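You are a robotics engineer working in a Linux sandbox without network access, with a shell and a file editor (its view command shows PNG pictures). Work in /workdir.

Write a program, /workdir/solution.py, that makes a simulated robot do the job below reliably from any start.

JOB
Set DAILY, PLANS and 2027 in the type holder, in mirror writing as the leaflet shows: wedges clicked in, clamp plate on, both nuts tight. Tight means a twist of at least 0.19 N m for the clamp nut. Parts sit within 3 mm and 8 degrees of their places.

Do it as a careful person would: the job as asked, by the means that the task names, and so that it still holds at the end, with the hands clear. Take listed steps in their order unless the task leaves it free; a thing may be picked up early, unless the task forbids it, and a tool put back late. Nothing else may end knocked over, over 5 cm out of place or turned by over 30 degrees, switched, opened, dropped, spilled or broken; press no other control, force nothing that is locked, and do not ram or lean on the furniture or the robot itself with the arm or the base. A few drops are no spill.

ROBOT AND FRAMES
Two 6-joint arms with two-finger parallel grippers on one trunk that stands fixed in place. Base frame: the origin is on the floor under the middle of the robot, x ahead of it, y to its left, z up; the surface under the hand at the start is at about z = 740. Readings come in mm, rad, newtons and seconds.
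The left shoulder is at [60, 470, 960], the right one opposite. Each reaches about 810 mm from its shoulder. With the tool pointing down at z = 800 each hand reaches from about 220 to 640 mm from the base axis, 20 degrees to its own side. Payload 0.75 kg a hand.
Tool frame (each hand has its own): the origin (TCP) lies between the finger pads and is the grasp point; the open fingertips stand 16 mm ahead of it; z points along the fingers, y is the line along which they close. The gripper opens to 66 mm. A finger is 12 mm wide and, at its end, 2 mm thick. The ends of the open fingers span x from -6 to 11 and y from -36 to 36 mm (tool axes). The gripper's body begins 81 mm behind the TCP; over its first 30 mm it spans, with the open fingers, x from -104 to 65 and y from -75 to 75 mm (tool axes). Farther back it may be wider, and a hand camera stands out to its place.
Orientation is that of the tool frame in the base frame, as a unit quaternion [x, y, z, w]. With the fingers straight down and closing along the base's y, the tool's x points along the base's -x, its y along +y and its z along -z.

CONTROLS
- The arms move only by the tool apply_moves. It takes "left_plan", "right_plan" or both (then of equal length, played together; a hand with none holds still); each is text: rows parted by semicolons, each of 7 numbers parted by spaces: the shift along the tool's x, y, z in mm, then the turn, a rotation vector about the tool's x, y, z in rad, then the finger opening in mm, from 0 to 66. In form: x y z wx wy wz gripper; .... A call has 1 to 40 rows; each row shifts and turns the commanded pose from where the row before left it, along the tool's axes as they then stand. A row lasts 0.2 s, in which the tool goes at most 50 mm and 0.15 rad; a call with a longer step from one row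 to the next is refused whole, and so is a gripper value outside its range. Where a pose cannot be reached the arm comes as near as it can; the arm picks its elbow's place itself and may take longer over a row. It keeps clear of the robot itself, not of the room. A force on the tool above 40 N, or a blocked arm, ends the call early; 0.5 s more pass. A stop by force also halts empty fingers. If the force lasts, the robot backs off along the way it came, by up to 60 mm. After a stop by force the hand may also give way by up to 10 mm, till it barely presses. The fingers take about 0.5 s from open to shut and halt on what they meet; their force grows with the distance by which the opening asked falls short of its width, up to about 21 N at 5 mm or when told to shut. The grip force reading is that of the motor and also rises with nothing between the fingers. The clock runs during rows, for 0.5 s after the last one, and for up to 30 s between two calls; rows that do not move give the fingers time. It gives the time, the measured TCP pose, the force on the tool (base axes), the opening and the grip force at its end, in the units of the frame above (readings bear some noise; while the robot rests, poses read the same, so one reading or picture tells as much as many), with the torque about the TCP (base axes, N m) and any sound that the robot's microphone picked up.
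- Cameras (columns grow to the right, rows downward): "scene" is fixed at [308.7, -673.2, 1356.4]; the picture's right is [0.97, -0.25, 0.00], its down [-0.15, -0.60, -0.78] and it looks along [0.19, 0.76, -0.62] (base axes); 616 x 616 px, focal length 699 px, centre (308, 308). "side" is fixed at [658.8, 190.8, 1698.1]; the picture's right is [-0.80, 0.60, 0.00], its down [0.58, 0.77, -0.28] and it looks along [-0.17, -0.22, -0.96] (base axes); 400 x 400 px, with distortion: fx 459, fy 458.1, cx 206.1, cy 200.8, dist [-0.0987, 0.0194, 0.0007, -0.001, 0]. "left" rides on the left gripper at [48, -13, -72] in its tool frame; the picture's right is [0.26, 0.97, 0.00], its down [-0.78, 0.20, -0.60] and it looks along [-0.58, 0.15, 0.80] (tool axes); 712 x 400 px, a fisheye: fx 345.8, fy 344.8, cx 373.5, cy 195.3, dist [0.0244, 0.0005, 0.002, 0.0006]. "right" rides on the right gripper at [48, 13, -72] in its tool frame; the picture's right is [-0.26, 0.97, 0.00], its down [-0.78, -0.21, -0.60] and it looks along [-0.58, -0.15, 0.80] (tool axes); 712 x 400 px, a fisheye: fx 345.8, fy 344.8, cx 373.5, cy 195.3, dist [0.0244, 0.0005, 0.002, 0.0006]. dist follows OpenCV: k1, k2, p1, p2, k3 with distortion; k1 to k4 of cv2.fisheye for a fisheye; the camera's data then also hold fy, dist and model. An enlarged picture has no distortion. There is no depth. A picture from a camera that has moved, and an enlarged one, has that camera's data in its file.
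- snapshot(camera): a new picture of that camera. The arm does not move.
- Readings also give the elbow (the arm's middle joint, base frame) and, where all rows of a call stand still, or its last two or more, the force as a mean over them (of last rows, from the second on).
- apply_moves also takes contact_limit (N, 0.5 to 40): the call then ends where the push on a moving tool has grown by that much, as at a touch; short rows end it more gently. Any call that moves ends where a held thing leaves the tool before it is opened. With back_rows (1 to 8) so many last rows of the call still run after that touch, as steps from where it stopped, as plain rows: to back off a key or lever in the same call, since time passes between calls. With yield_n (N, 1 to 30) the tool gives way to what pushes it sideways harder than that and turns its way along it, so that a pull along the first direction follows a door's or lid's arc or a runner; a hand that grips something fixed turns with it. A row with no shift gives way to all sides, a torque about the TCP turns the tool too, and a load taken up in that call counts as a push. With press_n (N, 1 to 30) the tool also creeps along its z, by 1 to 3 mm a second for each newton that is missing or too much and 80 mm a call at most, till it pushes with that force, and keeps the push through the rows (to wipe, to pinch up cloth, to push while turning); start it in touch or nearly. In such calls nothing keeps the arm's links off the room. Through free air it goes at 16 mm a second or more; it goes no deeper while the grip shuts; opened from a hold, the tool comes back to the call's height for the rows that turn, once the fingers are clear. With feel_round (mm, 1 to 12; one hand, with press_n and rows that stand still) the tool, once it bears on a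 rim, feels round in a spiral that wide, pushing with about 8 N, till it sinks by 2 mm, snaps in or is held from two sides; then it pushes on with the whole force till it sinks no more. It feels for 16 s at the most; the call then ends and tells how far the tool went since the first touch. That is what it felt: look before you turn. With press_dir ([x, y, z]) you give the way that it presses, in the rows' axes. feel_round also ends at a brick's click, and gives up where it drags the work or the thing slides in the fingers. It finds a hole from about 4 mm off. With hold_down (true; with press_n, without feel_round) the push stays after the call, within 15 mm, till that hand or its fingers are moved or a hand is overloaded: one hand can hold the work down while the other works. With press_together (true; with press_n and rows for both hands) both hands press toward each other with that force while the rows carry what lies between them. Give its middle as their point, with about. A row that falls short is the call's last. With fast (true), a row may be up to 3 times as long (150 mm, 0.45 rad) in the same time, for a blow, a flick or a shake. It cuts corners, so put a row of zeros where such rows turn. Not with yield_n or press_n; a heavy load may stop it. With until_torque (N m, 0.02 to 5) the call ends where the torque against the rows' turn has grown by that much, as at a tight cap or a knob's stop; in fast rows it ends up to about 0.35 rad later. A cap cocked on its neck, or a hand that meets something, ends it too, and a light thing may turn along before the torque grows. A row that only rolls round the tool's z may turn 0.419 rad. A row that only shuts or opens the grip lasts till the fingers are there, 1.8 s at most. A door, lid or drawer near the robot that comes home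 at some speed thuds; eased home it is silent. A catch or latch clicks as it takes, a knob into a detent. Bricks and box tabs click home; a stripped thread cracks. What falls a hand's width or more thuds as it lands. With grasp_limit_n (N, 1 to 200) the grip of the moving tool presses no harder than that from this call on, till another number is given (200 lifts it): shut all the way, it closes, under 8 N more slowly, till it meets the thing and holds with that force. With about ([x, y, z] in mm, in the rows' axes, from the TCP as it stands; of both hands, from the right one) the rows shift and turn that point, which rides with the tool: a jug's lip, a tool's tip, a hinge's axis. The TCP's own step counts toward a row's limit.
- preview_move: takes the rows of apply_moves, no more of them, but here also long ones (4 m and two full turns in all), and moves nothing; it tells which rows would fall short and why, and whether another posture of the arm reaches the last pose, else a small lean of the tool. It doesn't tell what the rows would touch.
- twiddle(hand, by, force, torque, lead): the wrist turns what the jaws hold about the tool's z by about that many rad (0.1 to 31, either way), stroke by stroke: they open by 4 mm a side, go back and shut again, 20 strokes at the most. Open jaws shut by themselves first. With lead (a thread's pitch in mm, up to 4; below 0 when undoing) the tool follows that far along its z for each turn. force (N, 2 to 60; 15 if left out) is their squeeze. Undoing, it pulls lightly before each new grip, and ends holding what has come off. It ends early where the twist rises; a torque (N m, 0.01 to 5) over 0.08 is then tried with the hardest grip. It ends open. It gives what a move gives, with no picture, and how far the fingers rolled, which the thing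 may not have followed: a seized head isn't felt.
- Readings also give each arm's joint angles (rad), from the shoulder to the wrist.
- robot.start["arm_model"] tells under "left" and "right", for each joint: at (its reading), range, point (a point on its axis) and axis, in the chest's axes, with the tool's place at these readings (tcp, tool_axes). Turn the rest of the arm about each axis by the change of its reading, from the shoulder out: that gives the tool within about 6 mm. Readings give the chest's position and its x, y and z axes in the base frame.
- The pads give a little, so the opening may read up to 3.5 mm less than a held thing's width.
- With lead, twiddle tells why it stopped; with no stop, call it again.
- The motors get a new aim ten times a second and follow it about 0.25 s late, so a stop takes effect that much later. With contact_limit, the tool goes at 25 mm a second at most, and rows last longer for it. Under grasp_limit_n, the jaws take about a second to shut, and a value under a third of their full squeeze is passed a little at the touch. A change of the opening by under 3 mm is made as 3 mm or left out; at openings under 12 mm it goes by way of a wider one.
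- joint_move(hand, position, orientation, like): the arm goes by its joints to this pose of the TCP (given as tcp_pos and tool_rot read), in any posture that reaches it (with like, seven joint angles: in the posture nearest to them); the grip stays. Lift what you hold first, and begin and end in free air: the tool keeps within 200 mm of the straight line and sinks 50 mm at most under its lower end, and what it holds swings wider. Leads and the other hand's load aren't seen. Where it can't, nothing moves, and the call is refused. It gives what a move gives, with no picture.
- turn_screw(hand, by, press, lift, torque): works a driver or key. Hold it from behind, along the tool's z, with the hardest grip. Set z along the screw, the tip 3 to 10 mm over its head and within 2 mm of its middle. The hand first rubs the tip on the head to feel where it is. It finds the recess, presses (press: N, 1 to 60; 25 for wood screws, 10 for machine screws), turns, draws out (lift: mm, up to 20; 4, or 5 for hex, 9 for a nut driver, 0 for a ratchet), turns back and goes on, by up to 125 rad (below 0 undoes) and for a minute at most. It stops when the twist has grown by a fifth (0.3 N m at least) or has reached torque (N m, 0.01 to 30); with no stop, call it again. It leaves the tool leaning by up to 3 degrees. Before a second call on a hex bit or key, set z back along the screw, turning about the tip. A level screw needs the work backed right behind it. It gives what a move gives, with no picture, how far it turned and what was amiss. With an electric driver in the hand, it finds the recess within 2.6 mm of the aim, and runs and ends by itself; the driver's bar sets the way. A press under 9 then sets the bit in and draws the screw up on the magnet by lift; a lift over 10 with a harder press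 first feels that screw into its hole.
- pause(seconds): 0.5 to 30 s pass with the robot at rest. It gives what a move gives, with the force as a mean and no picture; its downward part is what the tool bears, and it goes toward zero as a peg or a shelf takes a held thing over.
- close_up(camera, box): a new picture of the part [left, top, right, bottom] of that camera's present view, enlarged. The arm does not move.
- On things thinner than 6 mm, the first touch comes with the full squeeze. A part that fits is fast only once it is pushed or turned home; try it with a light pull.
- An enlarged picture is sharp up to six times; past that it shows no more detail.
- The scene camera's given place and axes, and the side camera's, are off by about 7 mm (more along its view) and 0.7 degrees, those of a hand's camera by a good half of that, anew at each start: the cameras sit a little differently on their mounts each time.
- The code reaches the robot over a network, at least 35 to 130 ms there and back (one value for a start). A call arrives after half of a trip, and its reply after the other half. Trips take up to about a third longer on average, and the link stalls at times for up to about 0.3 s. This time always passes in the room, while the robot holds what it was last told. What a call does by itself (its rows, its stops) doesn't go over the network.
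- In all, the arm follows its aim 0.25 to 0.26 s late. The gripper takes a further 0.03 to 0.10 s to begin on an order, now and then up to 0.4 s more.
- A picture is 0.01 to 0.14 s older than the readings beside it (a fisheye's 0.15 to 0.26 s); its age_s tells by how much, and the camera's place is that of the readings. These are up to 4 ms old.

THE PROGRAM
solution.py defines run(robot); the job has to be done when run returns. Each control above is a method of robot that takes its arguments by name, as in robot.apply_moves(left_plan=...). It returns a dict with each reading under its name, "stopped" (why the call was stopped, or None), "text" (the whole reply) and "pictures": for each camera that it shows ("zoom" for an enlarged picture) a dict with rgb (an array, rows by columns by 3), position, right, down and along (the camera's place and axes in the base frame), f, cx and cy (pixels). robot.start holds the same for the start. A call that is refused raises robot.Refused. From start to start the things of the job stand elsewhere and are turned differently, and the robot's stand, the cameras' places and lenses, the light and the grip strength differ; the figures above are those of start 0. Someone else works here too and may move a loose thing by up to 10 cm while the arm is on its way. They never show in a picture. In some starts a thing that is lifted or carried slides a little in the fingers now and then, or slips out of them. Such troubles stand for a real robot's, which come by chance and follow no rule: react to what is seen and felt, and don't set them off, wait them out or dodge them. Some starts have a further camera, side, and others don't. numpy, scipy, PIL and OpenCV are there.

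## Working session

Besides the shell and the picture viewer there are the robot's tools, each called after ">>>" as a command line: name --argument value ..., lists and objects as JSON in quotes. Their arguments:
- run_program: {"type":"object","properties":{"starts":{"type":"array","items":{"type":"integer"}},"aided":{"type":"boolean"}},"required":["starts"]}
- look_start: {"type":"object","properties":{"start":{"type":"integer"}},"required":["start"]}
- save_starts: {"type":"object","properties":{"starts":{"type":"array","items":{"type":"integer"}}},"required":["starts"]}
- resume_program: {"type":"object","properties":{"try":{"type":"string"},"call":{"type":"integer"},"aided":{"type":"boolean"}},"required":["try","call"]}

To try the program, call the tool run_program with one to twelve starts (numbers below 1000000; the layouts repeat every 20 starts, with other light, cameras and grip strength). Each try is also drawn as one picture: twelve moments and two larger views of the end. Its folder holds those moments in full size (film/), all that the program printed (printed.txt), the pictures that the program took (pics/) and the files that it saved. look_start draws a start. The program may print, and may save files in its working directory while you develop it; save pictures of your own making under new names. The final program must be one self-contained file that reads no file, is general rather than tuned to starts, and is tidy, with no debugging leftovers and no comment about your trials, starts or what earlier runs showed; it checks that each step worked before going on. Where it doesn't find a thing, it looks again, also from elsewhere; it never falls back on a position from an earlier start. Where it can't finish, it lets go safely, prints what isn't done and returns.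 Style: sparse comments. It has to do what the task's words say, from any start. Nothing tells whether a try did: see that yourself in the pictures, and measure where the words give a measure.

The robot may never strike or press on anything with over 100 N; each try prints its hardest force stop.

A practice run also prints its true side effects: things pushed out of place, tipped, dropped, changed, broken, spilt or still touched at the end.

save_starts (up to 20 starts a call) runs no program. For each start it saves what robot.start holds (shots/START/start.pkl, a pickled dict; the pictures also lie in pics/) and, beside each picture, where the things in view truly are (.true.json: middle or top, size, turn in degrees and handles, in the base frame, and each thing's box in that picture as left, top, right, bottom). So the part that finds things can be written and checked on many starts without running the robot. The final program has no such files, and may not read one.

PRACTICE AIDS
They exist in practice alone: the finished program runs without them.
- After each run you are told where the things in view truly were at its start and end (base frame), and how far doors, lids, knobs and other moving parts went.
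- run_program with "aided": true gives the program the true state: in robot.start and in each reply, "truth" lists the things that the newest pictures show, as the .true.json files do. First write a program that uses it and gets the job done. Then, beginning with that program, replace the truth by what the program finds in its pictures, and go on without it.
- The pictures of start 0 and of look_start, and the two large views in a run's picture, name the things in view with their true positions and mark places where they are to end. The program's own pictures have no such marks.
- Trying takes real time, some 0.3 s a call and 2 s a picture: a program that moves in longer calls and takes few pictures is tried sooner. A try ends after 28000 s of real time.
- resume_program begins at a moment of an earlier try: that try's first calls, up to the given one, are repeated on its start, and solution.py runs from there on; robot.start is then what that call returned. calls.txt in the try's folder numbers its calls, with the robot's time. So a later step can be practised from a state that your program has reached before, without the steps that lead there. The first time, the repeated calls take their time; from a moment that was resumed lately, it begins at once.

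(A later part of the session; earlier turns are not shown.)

View /tmp/m.png

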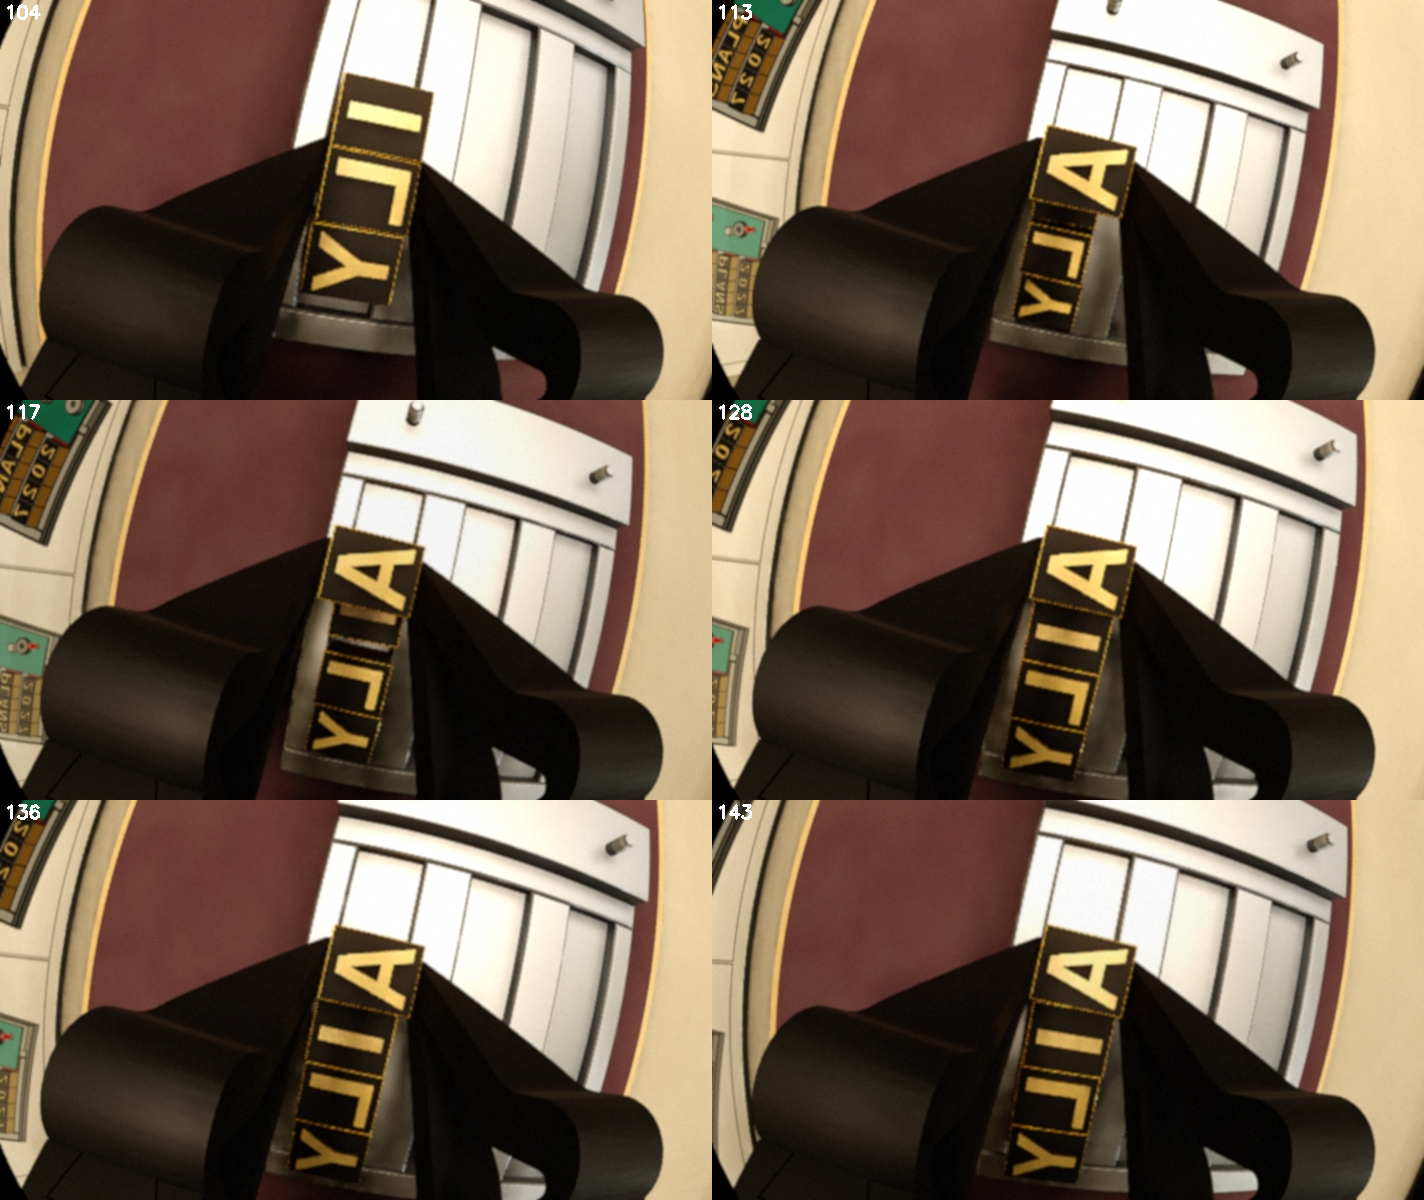

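```bash
cd /workdir && wc -l src/*.py && ls dev runs
```

```text
  122 src/a_geom.py
  346 src/b_vision.py
  260 src/c_arm.py
  770 src/d_job.py
 1498 total
dev:
an1.py
an2.pkl
an2.py
an3.py
an4.py
an5.py
an6.pkl
an6.py
build.py
cov.py
crop.py
d_job_v1.py
drops.py
e1.py
e10.py
e11.py
e2.py
e3.py
e4.py
e5.py
e6.py
e7.py
e8.py
e9.py
ed.py
fing.py
geo1.pkl
geo1.py
geo2.pkl
geo2.py
glyph.pkl
glyph.py
glyph.txt
jq.py
k1.py
kin.py
ld.py
lead.py
lib0.py
lib1.py
lib2.py
mont.py
nut.sh
off.py
quiet.txt
rect.py
show.py
slips.py
src_021
src_024
src_026
src_027
src_028
src_029
src_030
sv.py
tail.py
tr.sh
tw.py
vis0.py

runs:
002_start13
003_start0
004_start0
004_start15
004_start7
005_start0
006_start1
007_start1
008_start0
009_start0
010_start0
011_start0
012_start0
013_start0
014_start0
015_start0
016_start0
017_start0
018_start0
019_start0
020_start0
021_start1
021_start12
021_start13
021_start2
021_start3
021_start4
021_start5
021_start9
022_start0
022_start10
022_start11
022_start14
022_start17
022_start18
022_start19
022_start3
022_start6
022_start8
023_start0
023_start1
023_start11
023_start8
024_start0
024_start11
025_start0
025_start11
025_start3
025_start8
026_start22
026_start25
026_start29
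026_start32
026_start33
026_start34
026_start36
026_start37
026_start38
026_start39
027_start0
027_start22
027_start25
027_start29
027_start3
027_start33
027_start34
027_start36
028_start0
028_start22
028_start29
028_start3
028_start34
028_start36
029_start0
029_start22
029_start29
029_start37
030_start1000
030_start1001
030_start1002
030_start1003
030_start1004
030_start1005
030_start1006
030_start1007
030_start1008
030_start1009
030_start1010
030_start1011
031_start2000
031_start2001
031_start2002
031_start2003
031_start2004
031_start2005
031_start2006
031_start2007
032_start2008
032_start2009
032_start2010
032_start2011
032_start2012
032_start2013
```

```bash
cd /workdir && cat src/a_geom.py src/b_vision.py
```

```text
"""Sets DAILY / PLANS / 2027 in the type holder, wedges the rows, fits the clamp plate and tightens its nuts.

Everything is measured in the holder's frame (mm): origin on the mat under its middle, x toward the far
row, y toward the closed end of the channels, z up. The hand cameras tell each arm where it truly is.
"""
from itertools import product

import cv2
import numpy as np
from numpy.lib.stride_tricks import sliding_window_view
from scipy import ndimage as ndi
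from scipy.linalg import block_diag
from scipy.optimize import least_squares
from scipy.spatial.transform import Rotation

ROWS = ((45.0, 'DAILY'), (0.0, 'PLANS'), (-45.0, '2027'))
FLOOR, STOP, RAIL, BED, STUD_TOP = 12.0, 18.0, 20.0, 28.0, 41.0
CHANNEL, Y_END, Y_STOP = 13.2, 80.4, -43.6
HALF_SIZE = (68.6, 92.6)
STUDS = ((-44.0, -70.7), (44.0, -70.7))
TIP = 16.0
WORKSPACE = (470.0, 0.0, 749.0)

# Outlines of the mirrored type faces, in tenths of a millimetre.
GLYPHS = {
    'D': '-94 -81 93 -82 97 -76 97 -4 82 45 57 67 20 79 -28 77 -66 60 -84 41 -94 11 / -61 -36 -61 -3 -55 16 '
         '-41 30 -22 38 30 36 53 20 63 1 64 -38 60 -43 -55 -44',
    'A': '-94 -81 92 -24 97 -17 97 21 -78 79 -92 80 -95 47 -50 34 -44 22 -45 -26 -53 -33 -95 -47 / -14 -17 -10'
         ' 23 42 9 56 1 -8 -21',
    'I': '-93 -24 -83 -25 93 -24 97 -20 97 16 93 20 -92 20',
    'L': '-95 70 -92 -72 96 -70 95 -29 -58 -28 -61 -23 -61 71',
    'Y': '-95 -17 -18 -21 84 -79 95 -80 96 -42 33 -11 22 1 96 42 97 77 90 79 -19 17 -93 17',
    'P': '-94 -77 -58 -81 96 -79 95 26 82 58 70 71 53 77 18 79 -8 66 -31 25 -29 -23 -32 -35 -95 -38 / 2 -36 1 '
         '5 6 25 20 36 42 39 52 35 63 21 65 -32 58 -36',
    'N': '-94 -80 92 -82 97 -77 97 -35 -11 24 -38 42 92 44 97 48 97 77 -92 79 -95 38 -90 28 31 -36 38 -43 32 '
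         '-46 -92 -46',
    'S': '-81 -58 -55 -79 -45 -80 -40 -75 -35 -42 -48 -36 -56 -27 -64 -6 -64 16 -53 39 -35 41 -17 22 -4 -38 10'
         ' -61 29 -71 52 -72 76 -62 91 -40 97 -12 97 21 91 50 70 71 52 75 46 71 45 38 61 28 68 13 65 -20 56 '
         '-31 38 -30 27 -16 14 43 -4 72 -27 81 -51 81 -67 75 -86 53 -95 25 -91 -35',
    '2': '-94 -65 -68 -66 -48 -56 -19 -30 17 14 34 24 55 23 66 11 63 -15 40 -27 43 -62 52 -64 66 -59 89 -38 97'
         ' -15 97 17 90 41 67 61 24 61 4 50 -20 26 -29 10 -60 -16 -63 -13 -61 65 -93 65',
    '0': '-95 -13 -79 -46 -53 -61 -31 -66 36 -66 65 -57 85 -42 96 -17 95 22 75 49 46 60 -32 61 -72 47 -86 33 '
         '-95 12 / -64 5 -56 15 -41 21 15 24 51 19 65 8 68 -2 64 -13 51 -24 -10 -29 -45 -25 -55 -20 -63 -11',
    '7': '-94 -38 -63 -39 -30 -30 16 -7 53 20 61 21 64 16 64 -65 92 -69 97 -65 97 63 67 65 28 40 -33 10 -55 4 '
         '-92 1',
    'E': '-92 -78 96 -77 97 70 64 70 62 -35 25 -36 21 -32 20 62 8 65 -14 61 -14 -32 -18 -36 -56 -36 -61 -30 '
         '-60 76 -91 79 -95 75',
    'K': '-94 -80 95 -81 96 -41 25 -43 19 -37 97 33 97 68 89 70 52 39 23 7 10 5 -9 24 -21 27 -25 35 -58 55 -87'
         ' 80 -96 79 -96 38 -10 -22 -11 -28 -27 -41 -92 -41 -96 -48',
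}


class Failed(Exception):
    pass


def rotm(v):
    return Rotation.from_rotvec(np.asarray(v, float)).as_matrix()


def rotv(R):
    return Rotation.from_matrix(R).as_rotvec()


def pose(R, p):
    T = np.eye(4)
    T[:3, :3], T[:3, 3] = R, p
    return T


def shift(x=0.0, y=0.0, z=0.0):
    return pose(np.eye(3), [x, y, z])


def flat(x, y, z=0.0, yaw=0.0):
    return pose(rotm([0, 0, yaw]), [x, y, z])


def twist(d):
    return pose(rotm(d[3:]), d[:3])


def nudged(T, d):
    return pose(rotm(d[3:]) @ T[:3, :3], T[:3, 3] + d[:3])


def untwist(T):
    return np.r_[T[:3, 3], rotv(T[:3, :3])]


def inv(T):
    return pose(T[:3, :3].T, -T[:3, :3].T @ T[:3, 3])


def apply(T, X):
    return np.asarray(X, float) @ T[:3, :3].T + T[:3, 3]


def yaw_of(T):
    return np.arctan2(T[1, 0] - T[0, 1], T[0, 0] + T[1, 1])


def heading_of(tool):
    return yaw_of(tool * [1, -1, -1, 1])


def wrap(angle, period=2 * np.pi):
    return (angle + period / 2) % period - period / 2


def spread(*sigmas):
    return np.diag(np.square(np.array(sigmas, float)))


def leaning(heading, lean):
    """Tool axes for fingers that lean from straight down toward a heading (degrees), camera on the upper side."""
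    down = np.diag([1.0, -1.0, -1.0])
    return rotm([0, 0, np.radians(heading)]) @ rotm([0, -np.radians(lean), 0]) @ down


def tips_at(point, R):
    return pose(R, np.asarray(point, float) - TIP * R[:, 2])
# What may cover a spot in a picture; an outline is looked for under everything up to its own level.
FITTED, HELD, FINGER = 1, 2, 3


class Edges:
    """Points along edges, each with its direction and the side on which the even face lies."""

    def __init__(self, segments, step, shade, level, bars=None):
        X, along, inward, hiding = [], [], [], []
        for a, b, *flag in segments:
            a, b = np.array(a, float), np.array(b, float)
            length = np.linalg.norm(b - a)
            n, d = max(1, int(round(length / step))), (b - a) / length
            X += [a + (b - a) * (k + 0.5) / n for k in range(n)]
            along += [d] * n
            inward += [[-d[1], d[0], 0]] * n
            hiding += [bool(flag)] * n
        self.X, self.along, self.inward, self.hiding = map(np.array, (X, along, inward, hiding))
        self.shade, self.level, self.bars = shade, level, bars

    def in_sight(self, eye):
        if self.bars is None:
            return np.ones(len(self.X), bool)
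        ray = eye - self.X
        behind = (ray * self.inward).sum(1) < 0
        ray = np.where(np.abs(ray) < 1e-9, 1e-9, ray)[:, None]
        a, b = (self.bars[:, 0] + 0.05 - self.X[:, None]) / ray, (self.bars[:, 1] - 0.05 - self.X[:, None]) / ray
        blocked = (np.maximum(a, b).min(2) > np.maximum(np.minimum(a, b).max(2), 0)).any(1)
        return np.where(self.hiding, behind, ~blocked)


def loop(points, z):
    points = [(x, y, z) for x, y in points]
    return list(zip(points, points[1:] + points[:1]))


def rectangle(x0, x1, y0, y1):
    return np.array([(x0, y0), (x1, y0), (x1, y1), (x0, y1)], float)


def circle(x, y, r, n=24):
    a = np.arange(n) * 2 * np.pi / n
    return np.c_[np.cos(a), np.sin(a)] * r / np.cos(np.pi / n) + [x, y]


def holder_model(bevel=0.95, side=68.6, end=92.6, bed=-54.8):
    rails = [(-side, -45 - CHANNEL), (-45 + CHANNEL, -CHANNEL), (CHANNEL, 45 - CHANNEL), (45 + CHANNEL, side)]
    bars = [(a, b, Y_STOP, Y_END, RAIL) for a, b in rails]
    bars += [(-side, side, Y_END, end, RAIL), (-side - 0.5, side + 0.5, -end - 0.5, bed, BED)]
    segments = []
    for x0, x1, y0, y1, z in bars:
        segments += loop(rectangle(x0 + bevel, x1 - bevel, y0 + bevel, y1 - bevel), z)
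    segments += loop(rectangle(-side + 0.5, side - 0.5, bed, Y_STOP - bevel), STOP)
    for x, _ in ROWS:
        outline = rectangle(x - CHANNEL, x + CHANNEL, Y_STOP, Y_END)
        segments += loop(outline, FLOOR)
        for k, (a, b) in enumerate(loop(outline, 0)):
            z = (RAIL if k else STOP) - bevel
            segments.append(((*a[:2], z), (*b[:2], z), 'hiding'))
    bars.append((-side, side, bed, Y_STOP, STOP))
    return Edges(segments, 2.5, 'light', 0, np.array([[(x0, y0, 0), (x1, y1, z)] for x0, x1, y0, y1, z in bars], float))


HOLDER = holder_model()


def tone(rgb, name):
    r, g, b = np.moveaxis(rgb.astype(np.float32), -1, 0)
    return {'light': lambda: 0.3 * r + 0.5 * g + 0.2 * b, 'grey': lambda: np.minimum(np.minimum(r, g), b),
            'red': lambda: np.maximum(r - 1.6 * g + 0.4 * b, 0), 'green': lambda: np.maximum(g - r + 15, 0),
            'brass': lambda: 200 * (g - b) / (g + 20)}[name]()


def lattice(counts, step):
    return np.moveaxis(np.mgrid[-counts[0]:counts[0] + 1, -counts[1]:counts[1] + 1], 0, -1) * step


def raised(points, z):
    return np.concatenate([points, np.full(points.shape[:-1] + (1,), z)], -1)


class Kind:
    """A sort of part: its box, and the bright outline on top by which it is found."""

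    def __init__(self, name, size, top, shade, enough, outlines, period=2 * np.pi):
        self.name, self.size, self.top, self.shade, self.period = name, np.array(size, float), top, shade, period
        self.glare = 1e-3 if name in ('wedge', 'plate') else 0.5
        self.enough, self.plain = enough, 0.85 if size[1] < 50 else 0.7
        self.outlines = []
        for k, points in enumerate(outlines):
            anticlockwise = cv2.contourArea(points.astype(np.float32), True) > 0
            self.outlines.append(points if anticlockwise == (k == 0) else points[::-1])
        self.segments = np.array([s for o in self.outlines for s in loop(o, top)])
        self.edges = Edges(self.segments, 1.0 if size[1] < 50 else 2.0, shade, HELD)
        self.reach = self.size[:2] / 2 + (-1.3 if name in GLYPHS else 2.5)
        self.step = 0.7 if size[1] < 50 else 2.0
        self.counts = (self.reach / self.step).astype(int)
        self.grid = lattice(self.counts, self.step).reshape(-1, 2)
        canvas = np.zeros((1400, 1400), np.float32)
        cv2.fillPoly(canvas, [np.round(o[:, ::-1] * 10 + 700).astype(np.int32) for o in self.outlines], 1.0)
        self.area, self.centroid = canvas.sum() / 100, (np.argwhere(canvas).mean(0) - 700) / 10
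        self.pattern = ndi.map_coordinates(cv2.GaussianBlur(canvas, (0, 0), 5), (self.grid * 10 + 700).T, order=1)

    def corners(self, pad=0.0):
        half = self.size[:2] / 2 + pad
        rim = rectangle(-half[0], half[0], -half[1], half[1])
        rim = np.vstack([np.linspace(a, b, 4, endpoint=False) for a, b in zip(rim, np.roll(rim, -1, 0))])
        return np.vstack([raised(rim, z) for z in (0, self.top)])


KINDS = {name: Kind(name, (25, 25 if name.isdigit() else 20, 29), 31.0, 'light', 0.75,
                    [np.array(part.split(), float).reshape(-1, 2) / 10 for part in text.split('/')],
                    np.pi if name in 'IN0' else 2 * np.pi) for name, text in GLYPHS.items()}
KINDS['wedge'] = Kind('wedge', (25, 22, 16), 16.0, 'red', 0.62, [rectangle(-12.5, 12.5, -11, 11)], np.pi)
KINDS['nut'] = Kind('nut', (24, 24, 10), 10.0, 'grey', 0.6, [circle(0, 0, 12, 48), circle(0, 0, 3.1, 16)], 1e-6)
KINDS['plate'] = Kind('plate', (64, 124, 4), 4.0, 'green', 0.6,
                      [rectangle(-31.9, 31.9, -61.9, 61.9), circle(14, 44, 3.7), circle(14, -44, 3.7)])
KNOB = np.array([2.0, 0.0])


def likeness(samples, pattern, seen=None):
    weight = np.ones(samples.shape) if seen is None else seen.astype(float)
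    total = weight.sum(-1, keepdims=True) + 1e-9
    a = (samples - (samples * weight).sum(-1, keepdims=True) / total) * weight
    b = (pattern - (pattern * weight).sum(-1, keepdims=True) / total) * weight
    return (a * b).sum(-1) / np.sqrt((a * a).sum(-1) * (b * b).sum(-1) + 1e-6)


class View:
    """A picture, its camera's pose in the holder's frame, and a mask of what is covered in it."""

    def __init__(self, picture, camera):
        self.picture, self.camera = picture, camera
        self.covered = np.zeros(picture['rgb'].shape[:2], np.uint8)
        self.tones = {}

    def tone(self, name):
        if name not in self.tones:
            self.tones[name] = tone(self.picture['rgb'], name)
        return self.tones[name]

    def pixels(self, X, T=np.eye(4)):
        p = self.picture
        x, y, z = np.moveaxis(apply(inv(self.camera) @ T, X), -1, 0)
        if p.get('model') == 'fisheye':
            r = np.hypot(x, y) + 1e-9
            t = np.arctan2(r, z)
            scale = t * np.polyval([*p['dist'][::-1], 1], t * t) / r
        else:
            scale = 1 / np.maximum(z, 1e-3)
        return np.stack([p['cx'] + p['f'] * x * scale, p['cy'] + p.get('fy', p['f']) * y * scale], -1) - 0.5

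    def sample(self, image, u, outside=None):
        if outside is None:
            return ndi.map_coordinates(image, [u[..., 1], u[..., 0]], order=1, mode='nearest')
        return ndi.map_coordinates(image, [u[..., 1], u[..., 0]], order=0, cval=outside)

    def seen(self, u, level=HELD):
        return self.sample(self.covered, u, FINGER) <= level

    def cover(self, X, T, level):
        u = np.clip(self.pixels(X, T), -4000, 4000).astype(np.int32)
        self.covered = np.maximum(self.covered, cv2.fillConvexPoly(np.zeros_like(self.covered), cv2.convexHull(u), level))

    def cover_fingers(self, tool, opening):
        for sign in (-1, 1):
            corners = np.array([(24, 60, -52), (22, 25, -45), (7, 1, 17), (6, -0.5, 17), (-7, -0.5, 17),
                                (-42, 2.5, -75), (-20, 70, -70), (24, 60, -52)], float)
            corners[:, 1] = sign * (corners[:, 1] + opening / 2)
            X = np.vstack([np.linspace(a, b, 10) for a, b in zip(corners, corners[1:])])
            outline = [np.clip(self.pixels(X, tool), -4000, 4000).astype(np.int32)]
            cv2.fillPoly(self.covered, outline, FINGER)
            cv2.polylines(self.covered, outline, True, FINGER, int(self.picture['f'] / 35))

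    def fingertip(self, T, side, radius=60):
        """The pixel of a dark finger's foremost corner, which is expected at T."""
        corners = np.array([(0, 0, 0), (0, 2, 0), (-12, 0, 0), (-12, 2, 0), (5, 0, -20), (5, 9, -20), (-20, 0, -20)])
        u = self.pixels(corners * [1, side, 1], T)
        inside = np.zeros((2 * radius + 1,) * 2, np.float32)
        cv2.fillConvexPoly(inside, cv2.convexHull(np.round(u - u[0] + radius).astype(np.int32)), 1)
        weight = np.maximum(1 - np.linalg.norm(lattice((radius, radius), 1 / radius), axis=2), 0)
        light = cv2.GaussianBlur(self.picture['rgb'].max(2).astype(np.float32), (0, 0), 1)
        outer, inner = (cv2.filter2D(np.log(light + 12), -1, k / k.sum()) for k in (weight * (1 - inside), weight * inside))
        rows, columns = np.indices(light.shape)
        best = np.where(np.hypot(columns - u[0, 0], rows - u[0, 1]) < 180, outer - inner, -9).argmax()
        low, high = np.exp(inner.flat[best]) - 12, np.exp(outer.flat[best]) - 12
        dark = cv2.morphologyEx((light < 0.8 * low + 0.2 * high).astype(np.uint8), cv2.MORPH_OPEN, np.ones((5, 5), np.uint8))
        near = np.hypot(columns - columns.flat[best], rows - rows.flat[best]) < 12
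        best = np.where(near & (dark > 0), rows + 0.5 * side * columns, np.inf).argmin()
        return columns.flat[best], rows.flat[best]

    def plan(self, shade, z, centre, half, scale):
        """The picture as seen from above at a height; rows run along x and columns along y."""
        steps = np.arange(-half, half, 1 / scale)
        X = np.stack([*np.meshgrid(centre[0] + steps, centre[1] + steps, indexing='ij'),
                      np.full((len(steps),) * 2, z)], -1)
        u = self.pixels(X)
        return self.sample(self.tone(shade), u), self.seen(u), X

    def profiles(self, edges, T, offsets, reach):
        """For each edge point in view, how much each offset along its normal looks like the end of the even face."""
        keep = edges.in_sight((inv(T) @ self.camera)[:3, 3]) & self.seen(self.pixels(edges.X, T), edges.level)
        X = edges.X[keep]
        u = self.pixels(X, T)
        t = self.pixels(X + 0.2 * edges.along[keep], T) - u
        t /= np.linalg.norm(t, axis=1, keepdims=True) + 1e-9
        n = np.c_[-t[:, 1], t[:, 0]]
        n *= np.sign(((u - self.pixels(X + 0.2 * edges.inward[keep], T)) * n).sum(1, keepdims=True))
        line = u[:, None] + n[:, None] * offsets[:, None]
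        values = sum(self.sample(self.tone(edges.shade), line + k * t[:, None]) for k in (-1.5, 0, 1.5)) / 3
        slope = ndi.gaussian_filter1d(values, 1.2, axis=1, order=1) * 2
        inside = np.roll(values, 6, 1)
        strength, full = (-slope, 0.08) if edges.bars is None else (np.abs(slope), 0.03)
        strength = strength / (inside + 25)
        before = np.roll(ndi.maximum_filter1d(np.abs(slope), 6, axis=1), 8, 1) / (inside + 25)
        a, c = np.roll(strength, 1, 1), np.roll(strength, -1, 1)
        peak = (strength >= a) & (strength > c)
        seen = self.seen(line, edges.level)
        usable = seen & (np.abs(offsets) <= reach) & (inside > 0.3 * np.percentile(values[seen] if seen.any() else 0, 90))
        score = np.clip((strength - 1.2 * before - 0.008) / full, 0, 1) * peak * usable
        exact = offsets + 0.25 * (a - c) / np.minimum(a - 2 * strength + c, -1e-9)
        return X, u, n, np.where(peak, exact, offsets), score

    def fit(self, outlines, T, prior, reach, glare=1e-3):
        """Refines a pose on edges, which glare may widen by about so many pixels.
        Returns the pose, its covariance, and the number and share of points that agree."""
        information, d = np.linalg.inv(block_diag(prior, glare ** 2)), np.zeros(7)
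        steps = np.diag([0.01] * 3 + [1e-4] * 3 + [0.01])
        for k, radius in enumerate([reach] + [r for r in (10, 7, 5, 3.5, 2.5, 2.5) if r < reach]):
            offsets = np.arange(-radius - 7, radius + 3.1, 0.5)
            X, u, n, exact, score = map(np.concatenate, zip(*(self.profiles(edges, T @ twist(d[:6]), offsets, radius)
                                                              for edges in outlines)))
            if len(X) < 10:
                return T, prior, 0, 0.0
            expected, width = np.full(len(u), d[6]), radius / 2
            if k == 0 and reach > 6:
                expected, width = n @ best_shift(n, offsets, score, reach), 4.0
            best = np.arange(len(u)), (score * np.exp(-0.5 * ((offsets - expected[:, None]) / width) ** 2)).argmax(1)
            found, trust, error = u + n * exact[best][:, None], score[best], expected - exact[best]

            def residual(e):
                return ((self.pixels(X, T @ twist(e[:6])) - found) * n).sum(1) + e[6]
            for _ in range(3):
                r = residual(d)
                J = np.stack([(residual(d + s) - r) / s.sum() for s in steps], 1)
                w = trust / (1 + (error / (0.7 * width)) ** 2) ** 2 / max(3.0, width ** 2)
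                total = (J.T * w) @ J + information
                d = d - np.linalg.solve(total, (J.T * w) @ r + information @ d)
                error = residual(d)
        agree = (np.abs(error) < 1.2) & (trust > 0.3)
        return T @ twist(d[:6]), np.linalg.inv(total)[:6, :6], int(agree.sum()), agree.mean()

    def likeness(self, kind, T, least_seen=0.25):
        u = self.pixels(raised(kind.grid, kind.top), T)
        seen = self.seen(u)
        return likeness(self.sample(self.tone(kind.shade), u), kind.pattern, seen) if seen.mean() > least_seen else 0.0

    def refine(self, kind, T, prior, reach=10):
        """The pose of a part near T, and how like the part the picture is there."""
        T = self.fit([kind.edges], T, prior, reach, kind.glare)[0]
        return T, self.likeness(kind, T)

    def locate(self, kind, T, prior, radius):
        """As refine, for a part that may lie up to a radius (mm) to the side of T."""
        n = int(radius / kind.step)
        u = self.pixels(raised(lattice(kind.counts + n, kind.step), kind.top), T)
        image, seen = (sliding_window_view(a, 2 * kind.counts + 1).reshape((2 * n + 1) ** 2, -1)
                       for a in (self.sample(self.tone(kind.shade), u), self.seen(u)))
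        best = (likeness(image, kind.pattern, seen) * (seen.mean(1) > 0.25)).argmax()
        return self.refine(kind, T @ shift(*lattice((n, n), kind.step).reshape(-1, 2)[best]), prior)

    def detect(self, kinds, centre, half, base=0.0):
        """Upright parts of kinds that share a tone and a height, as (kind, pose, likeness)."""
        shade, scale = kinds[0].shade, 2.0
        image, seen, X = self.plan(shade, base + kinds[0].top, centre, half, scale)
        size = int(scale * (8 + min(kinds[0].size[:2]))) | 1
        local = cv2.dilate(image, np.ones((size, size), np.uint8))
        mask = (image > 0.6 * local) & (local > 45) & seen
        _, _, stats, centroids = cv2.connectedComponentsWithStats(mask.astype(np.uint8))
        found = []
        for area, (column, row) in zip(stats[1:, 4] / scale ** 2, centroids[1:]):
            middle, guesses = X[0, 0, :2] + np.array([row, column]) / scale, []
            for kind in (k for k in kinds if 0.55 < area / k.area < 1.6):
                yaws = np.arange(-kind.period / 2, kind.period / 2, 0.08)
                turns = np.array([rotm([0, 0, a])[:2, :2] for a in yaws])
                points = np.einsum('aij,nj->ain', turns, kind.grid - kind.centroid) + (middle - X[0, 0, :2])[:, None]
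                scores = likeness(ndi.map_coordinates(image, np.moveaxis(points, 1, 0) * scale, order=1), kind.pattern)
                for k in {scores.argmax(), (scores.argmax() + len(yaws) // 2) % len(yaws)}:
                    guesses.append((scores[k], kind, flat(*(middle - turns[k] @ kind.centroid), base, yaws[k])))
            guesses = sorted((g for g in guesses if g[0] > 0.55), key=lambda g: -g[0])[:3]
            fits = [(kind, *self.refine(kind, T, spread(2, 2, 4, 0.01, 0.01, 0.1), 6)) for _, kind, T in guesses]
            fits = [fit for fit in fits if self.likeness(*fit[:2], 0.8 if fit[0].name in GLYPHS else 0.4) > fit[0].plain]
            found += sorted(fits, key=lambda fit: -fit[2])[:1]
        return [fit for fit in found if fit[0].name != 'wedge' or not self.chamfered(*fit[:2])]

    def chamfered(self, kind, T):
        """Whether a face has the darker rim of a wedge's underside."""
        rim, inner = (self.sample(self.tone('grey'), self.pixels(kind.edges.X + d * kind.edges.inward, T)) for d in (1.1, 3.3))
        return np.median((inner + 10) / (rim + 10)) > 1.22

    def patches(self, kind, base, centre, half):
        """Rectangles of a kind's colour, such as it shows when it has fallen over, as (misfit, pose, size)."""
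        shade, gain = ('brass', 1) if kind.name in GLYPHS else (kind.shade, 0.5)
        image, seen, X = self.plan(shade, base + 22, centre, half, 2.0)
        image = cv2.morphologyEx(gain * image * seen, cv2.MORPH_OPEN, cv2.getStructuringElement(cv2.MORPH_ELLIPSE, (17, 17)))
        faces, found = np.sort(kind.size[[[0, 1], [0, 2], [1, 2]]]), []
        for level in (30, 50, 75, 100):
            for contour in cv2.findContours((image.T > level).astype(np.uint8), cv2.RETR_EXTERNAL, cv2.CHAIN_APPROX_NONE)[0]:
                middle, size, angle = map(np.array, cv2.minAreaRect(contour))
                hollow = 1 - cv2.contourArea(contour) / (size.prod() + 1)
                misfit = np.abs(np.sort(size) / 2 - faces).sum(1).min() + 40 * hollow
                found.append((misfit, flat(*X[0, 0, :2] + middle / 2, base, np.radians(angle)), size / 2))
        return [patch for patch in found if patch[0] < 18]

    def find_holder(self, centre, half=190):
        """The pose at which a bright rectangle of the holder's size lies on a dark ground."""
        image, seen, X = self.plan('light', RAIL, centre, half, 0.5)
        image, seen = np.log(image + 10) * seen, seen.astype(np.float32)
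        grid = np.moveaxis(np.mgrid[-130:131:2, -130:131:2], 0, -1)
        found = []
        for yaw in np.radians(np.arange(-30, 31, 3)):
            local = grid @ rotm([0, 0, yaw])[:2, :2]
            score = 0
            for axis, sign in ((0, -1), (0, 1), (1, -1), (1, 1)):
                beyond = sign * local[..., axis] - HALF_SIZE[axis]
                band = (np.abs(beyond) < 10) & (np.abs(local[..., 1 - axis]) < HALF_SIZE[1 - axis])
                inner, outer = ((band & side).astype(np.float32) for side in (beyond < 0, beyond > 0))
                a, n, b, m = (cv2.filter2D(i, -1, k / k.sum(), borderType=cv2.BORDER_CONSTANT)
                              for k in (inner, outer) for i in (image, seen))
                score = score + (a / (n + 1e-3) - b / (m + 1e-3)) * np.clip(3 * np.minimum(n, m), 0, 1)
            best = np.unravel_index(score.argmax(), score.shape)
            found.append((score[best], flat(*X[best][:2], 0, yaw)))
        return max(found, key=lambda f: f[0])[1]


def best_shift(normals, offsets, score, reach):
    score = ndi.gaussian_filter1d(ndi.maximum_filter1d(score, 5, axis=1), 2.5, axis=1)
    shifts = np.mgrid[-reach:reach + 1, -reach:reach + 1].reshape(2, -1).T
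    index = np.clip(np.round((shifts @ normals.T - offsets[0]) * 2).astype(int), 0, len(offsets) - 1)
    votes = score[np.arange(len(normals)), index].sum(1)
    return shifts[(votes * (1 - 0.15 * (shifts ** 2).sum(1) / reach ** 2)).argmax()]


def stated_pose(picture):
    R = Rotation.from_matrix(np.stack([picture[k] for k in ('right', 'down', 'along')], 1)).as_matrix()
    return pose(R, picture['position'])
```

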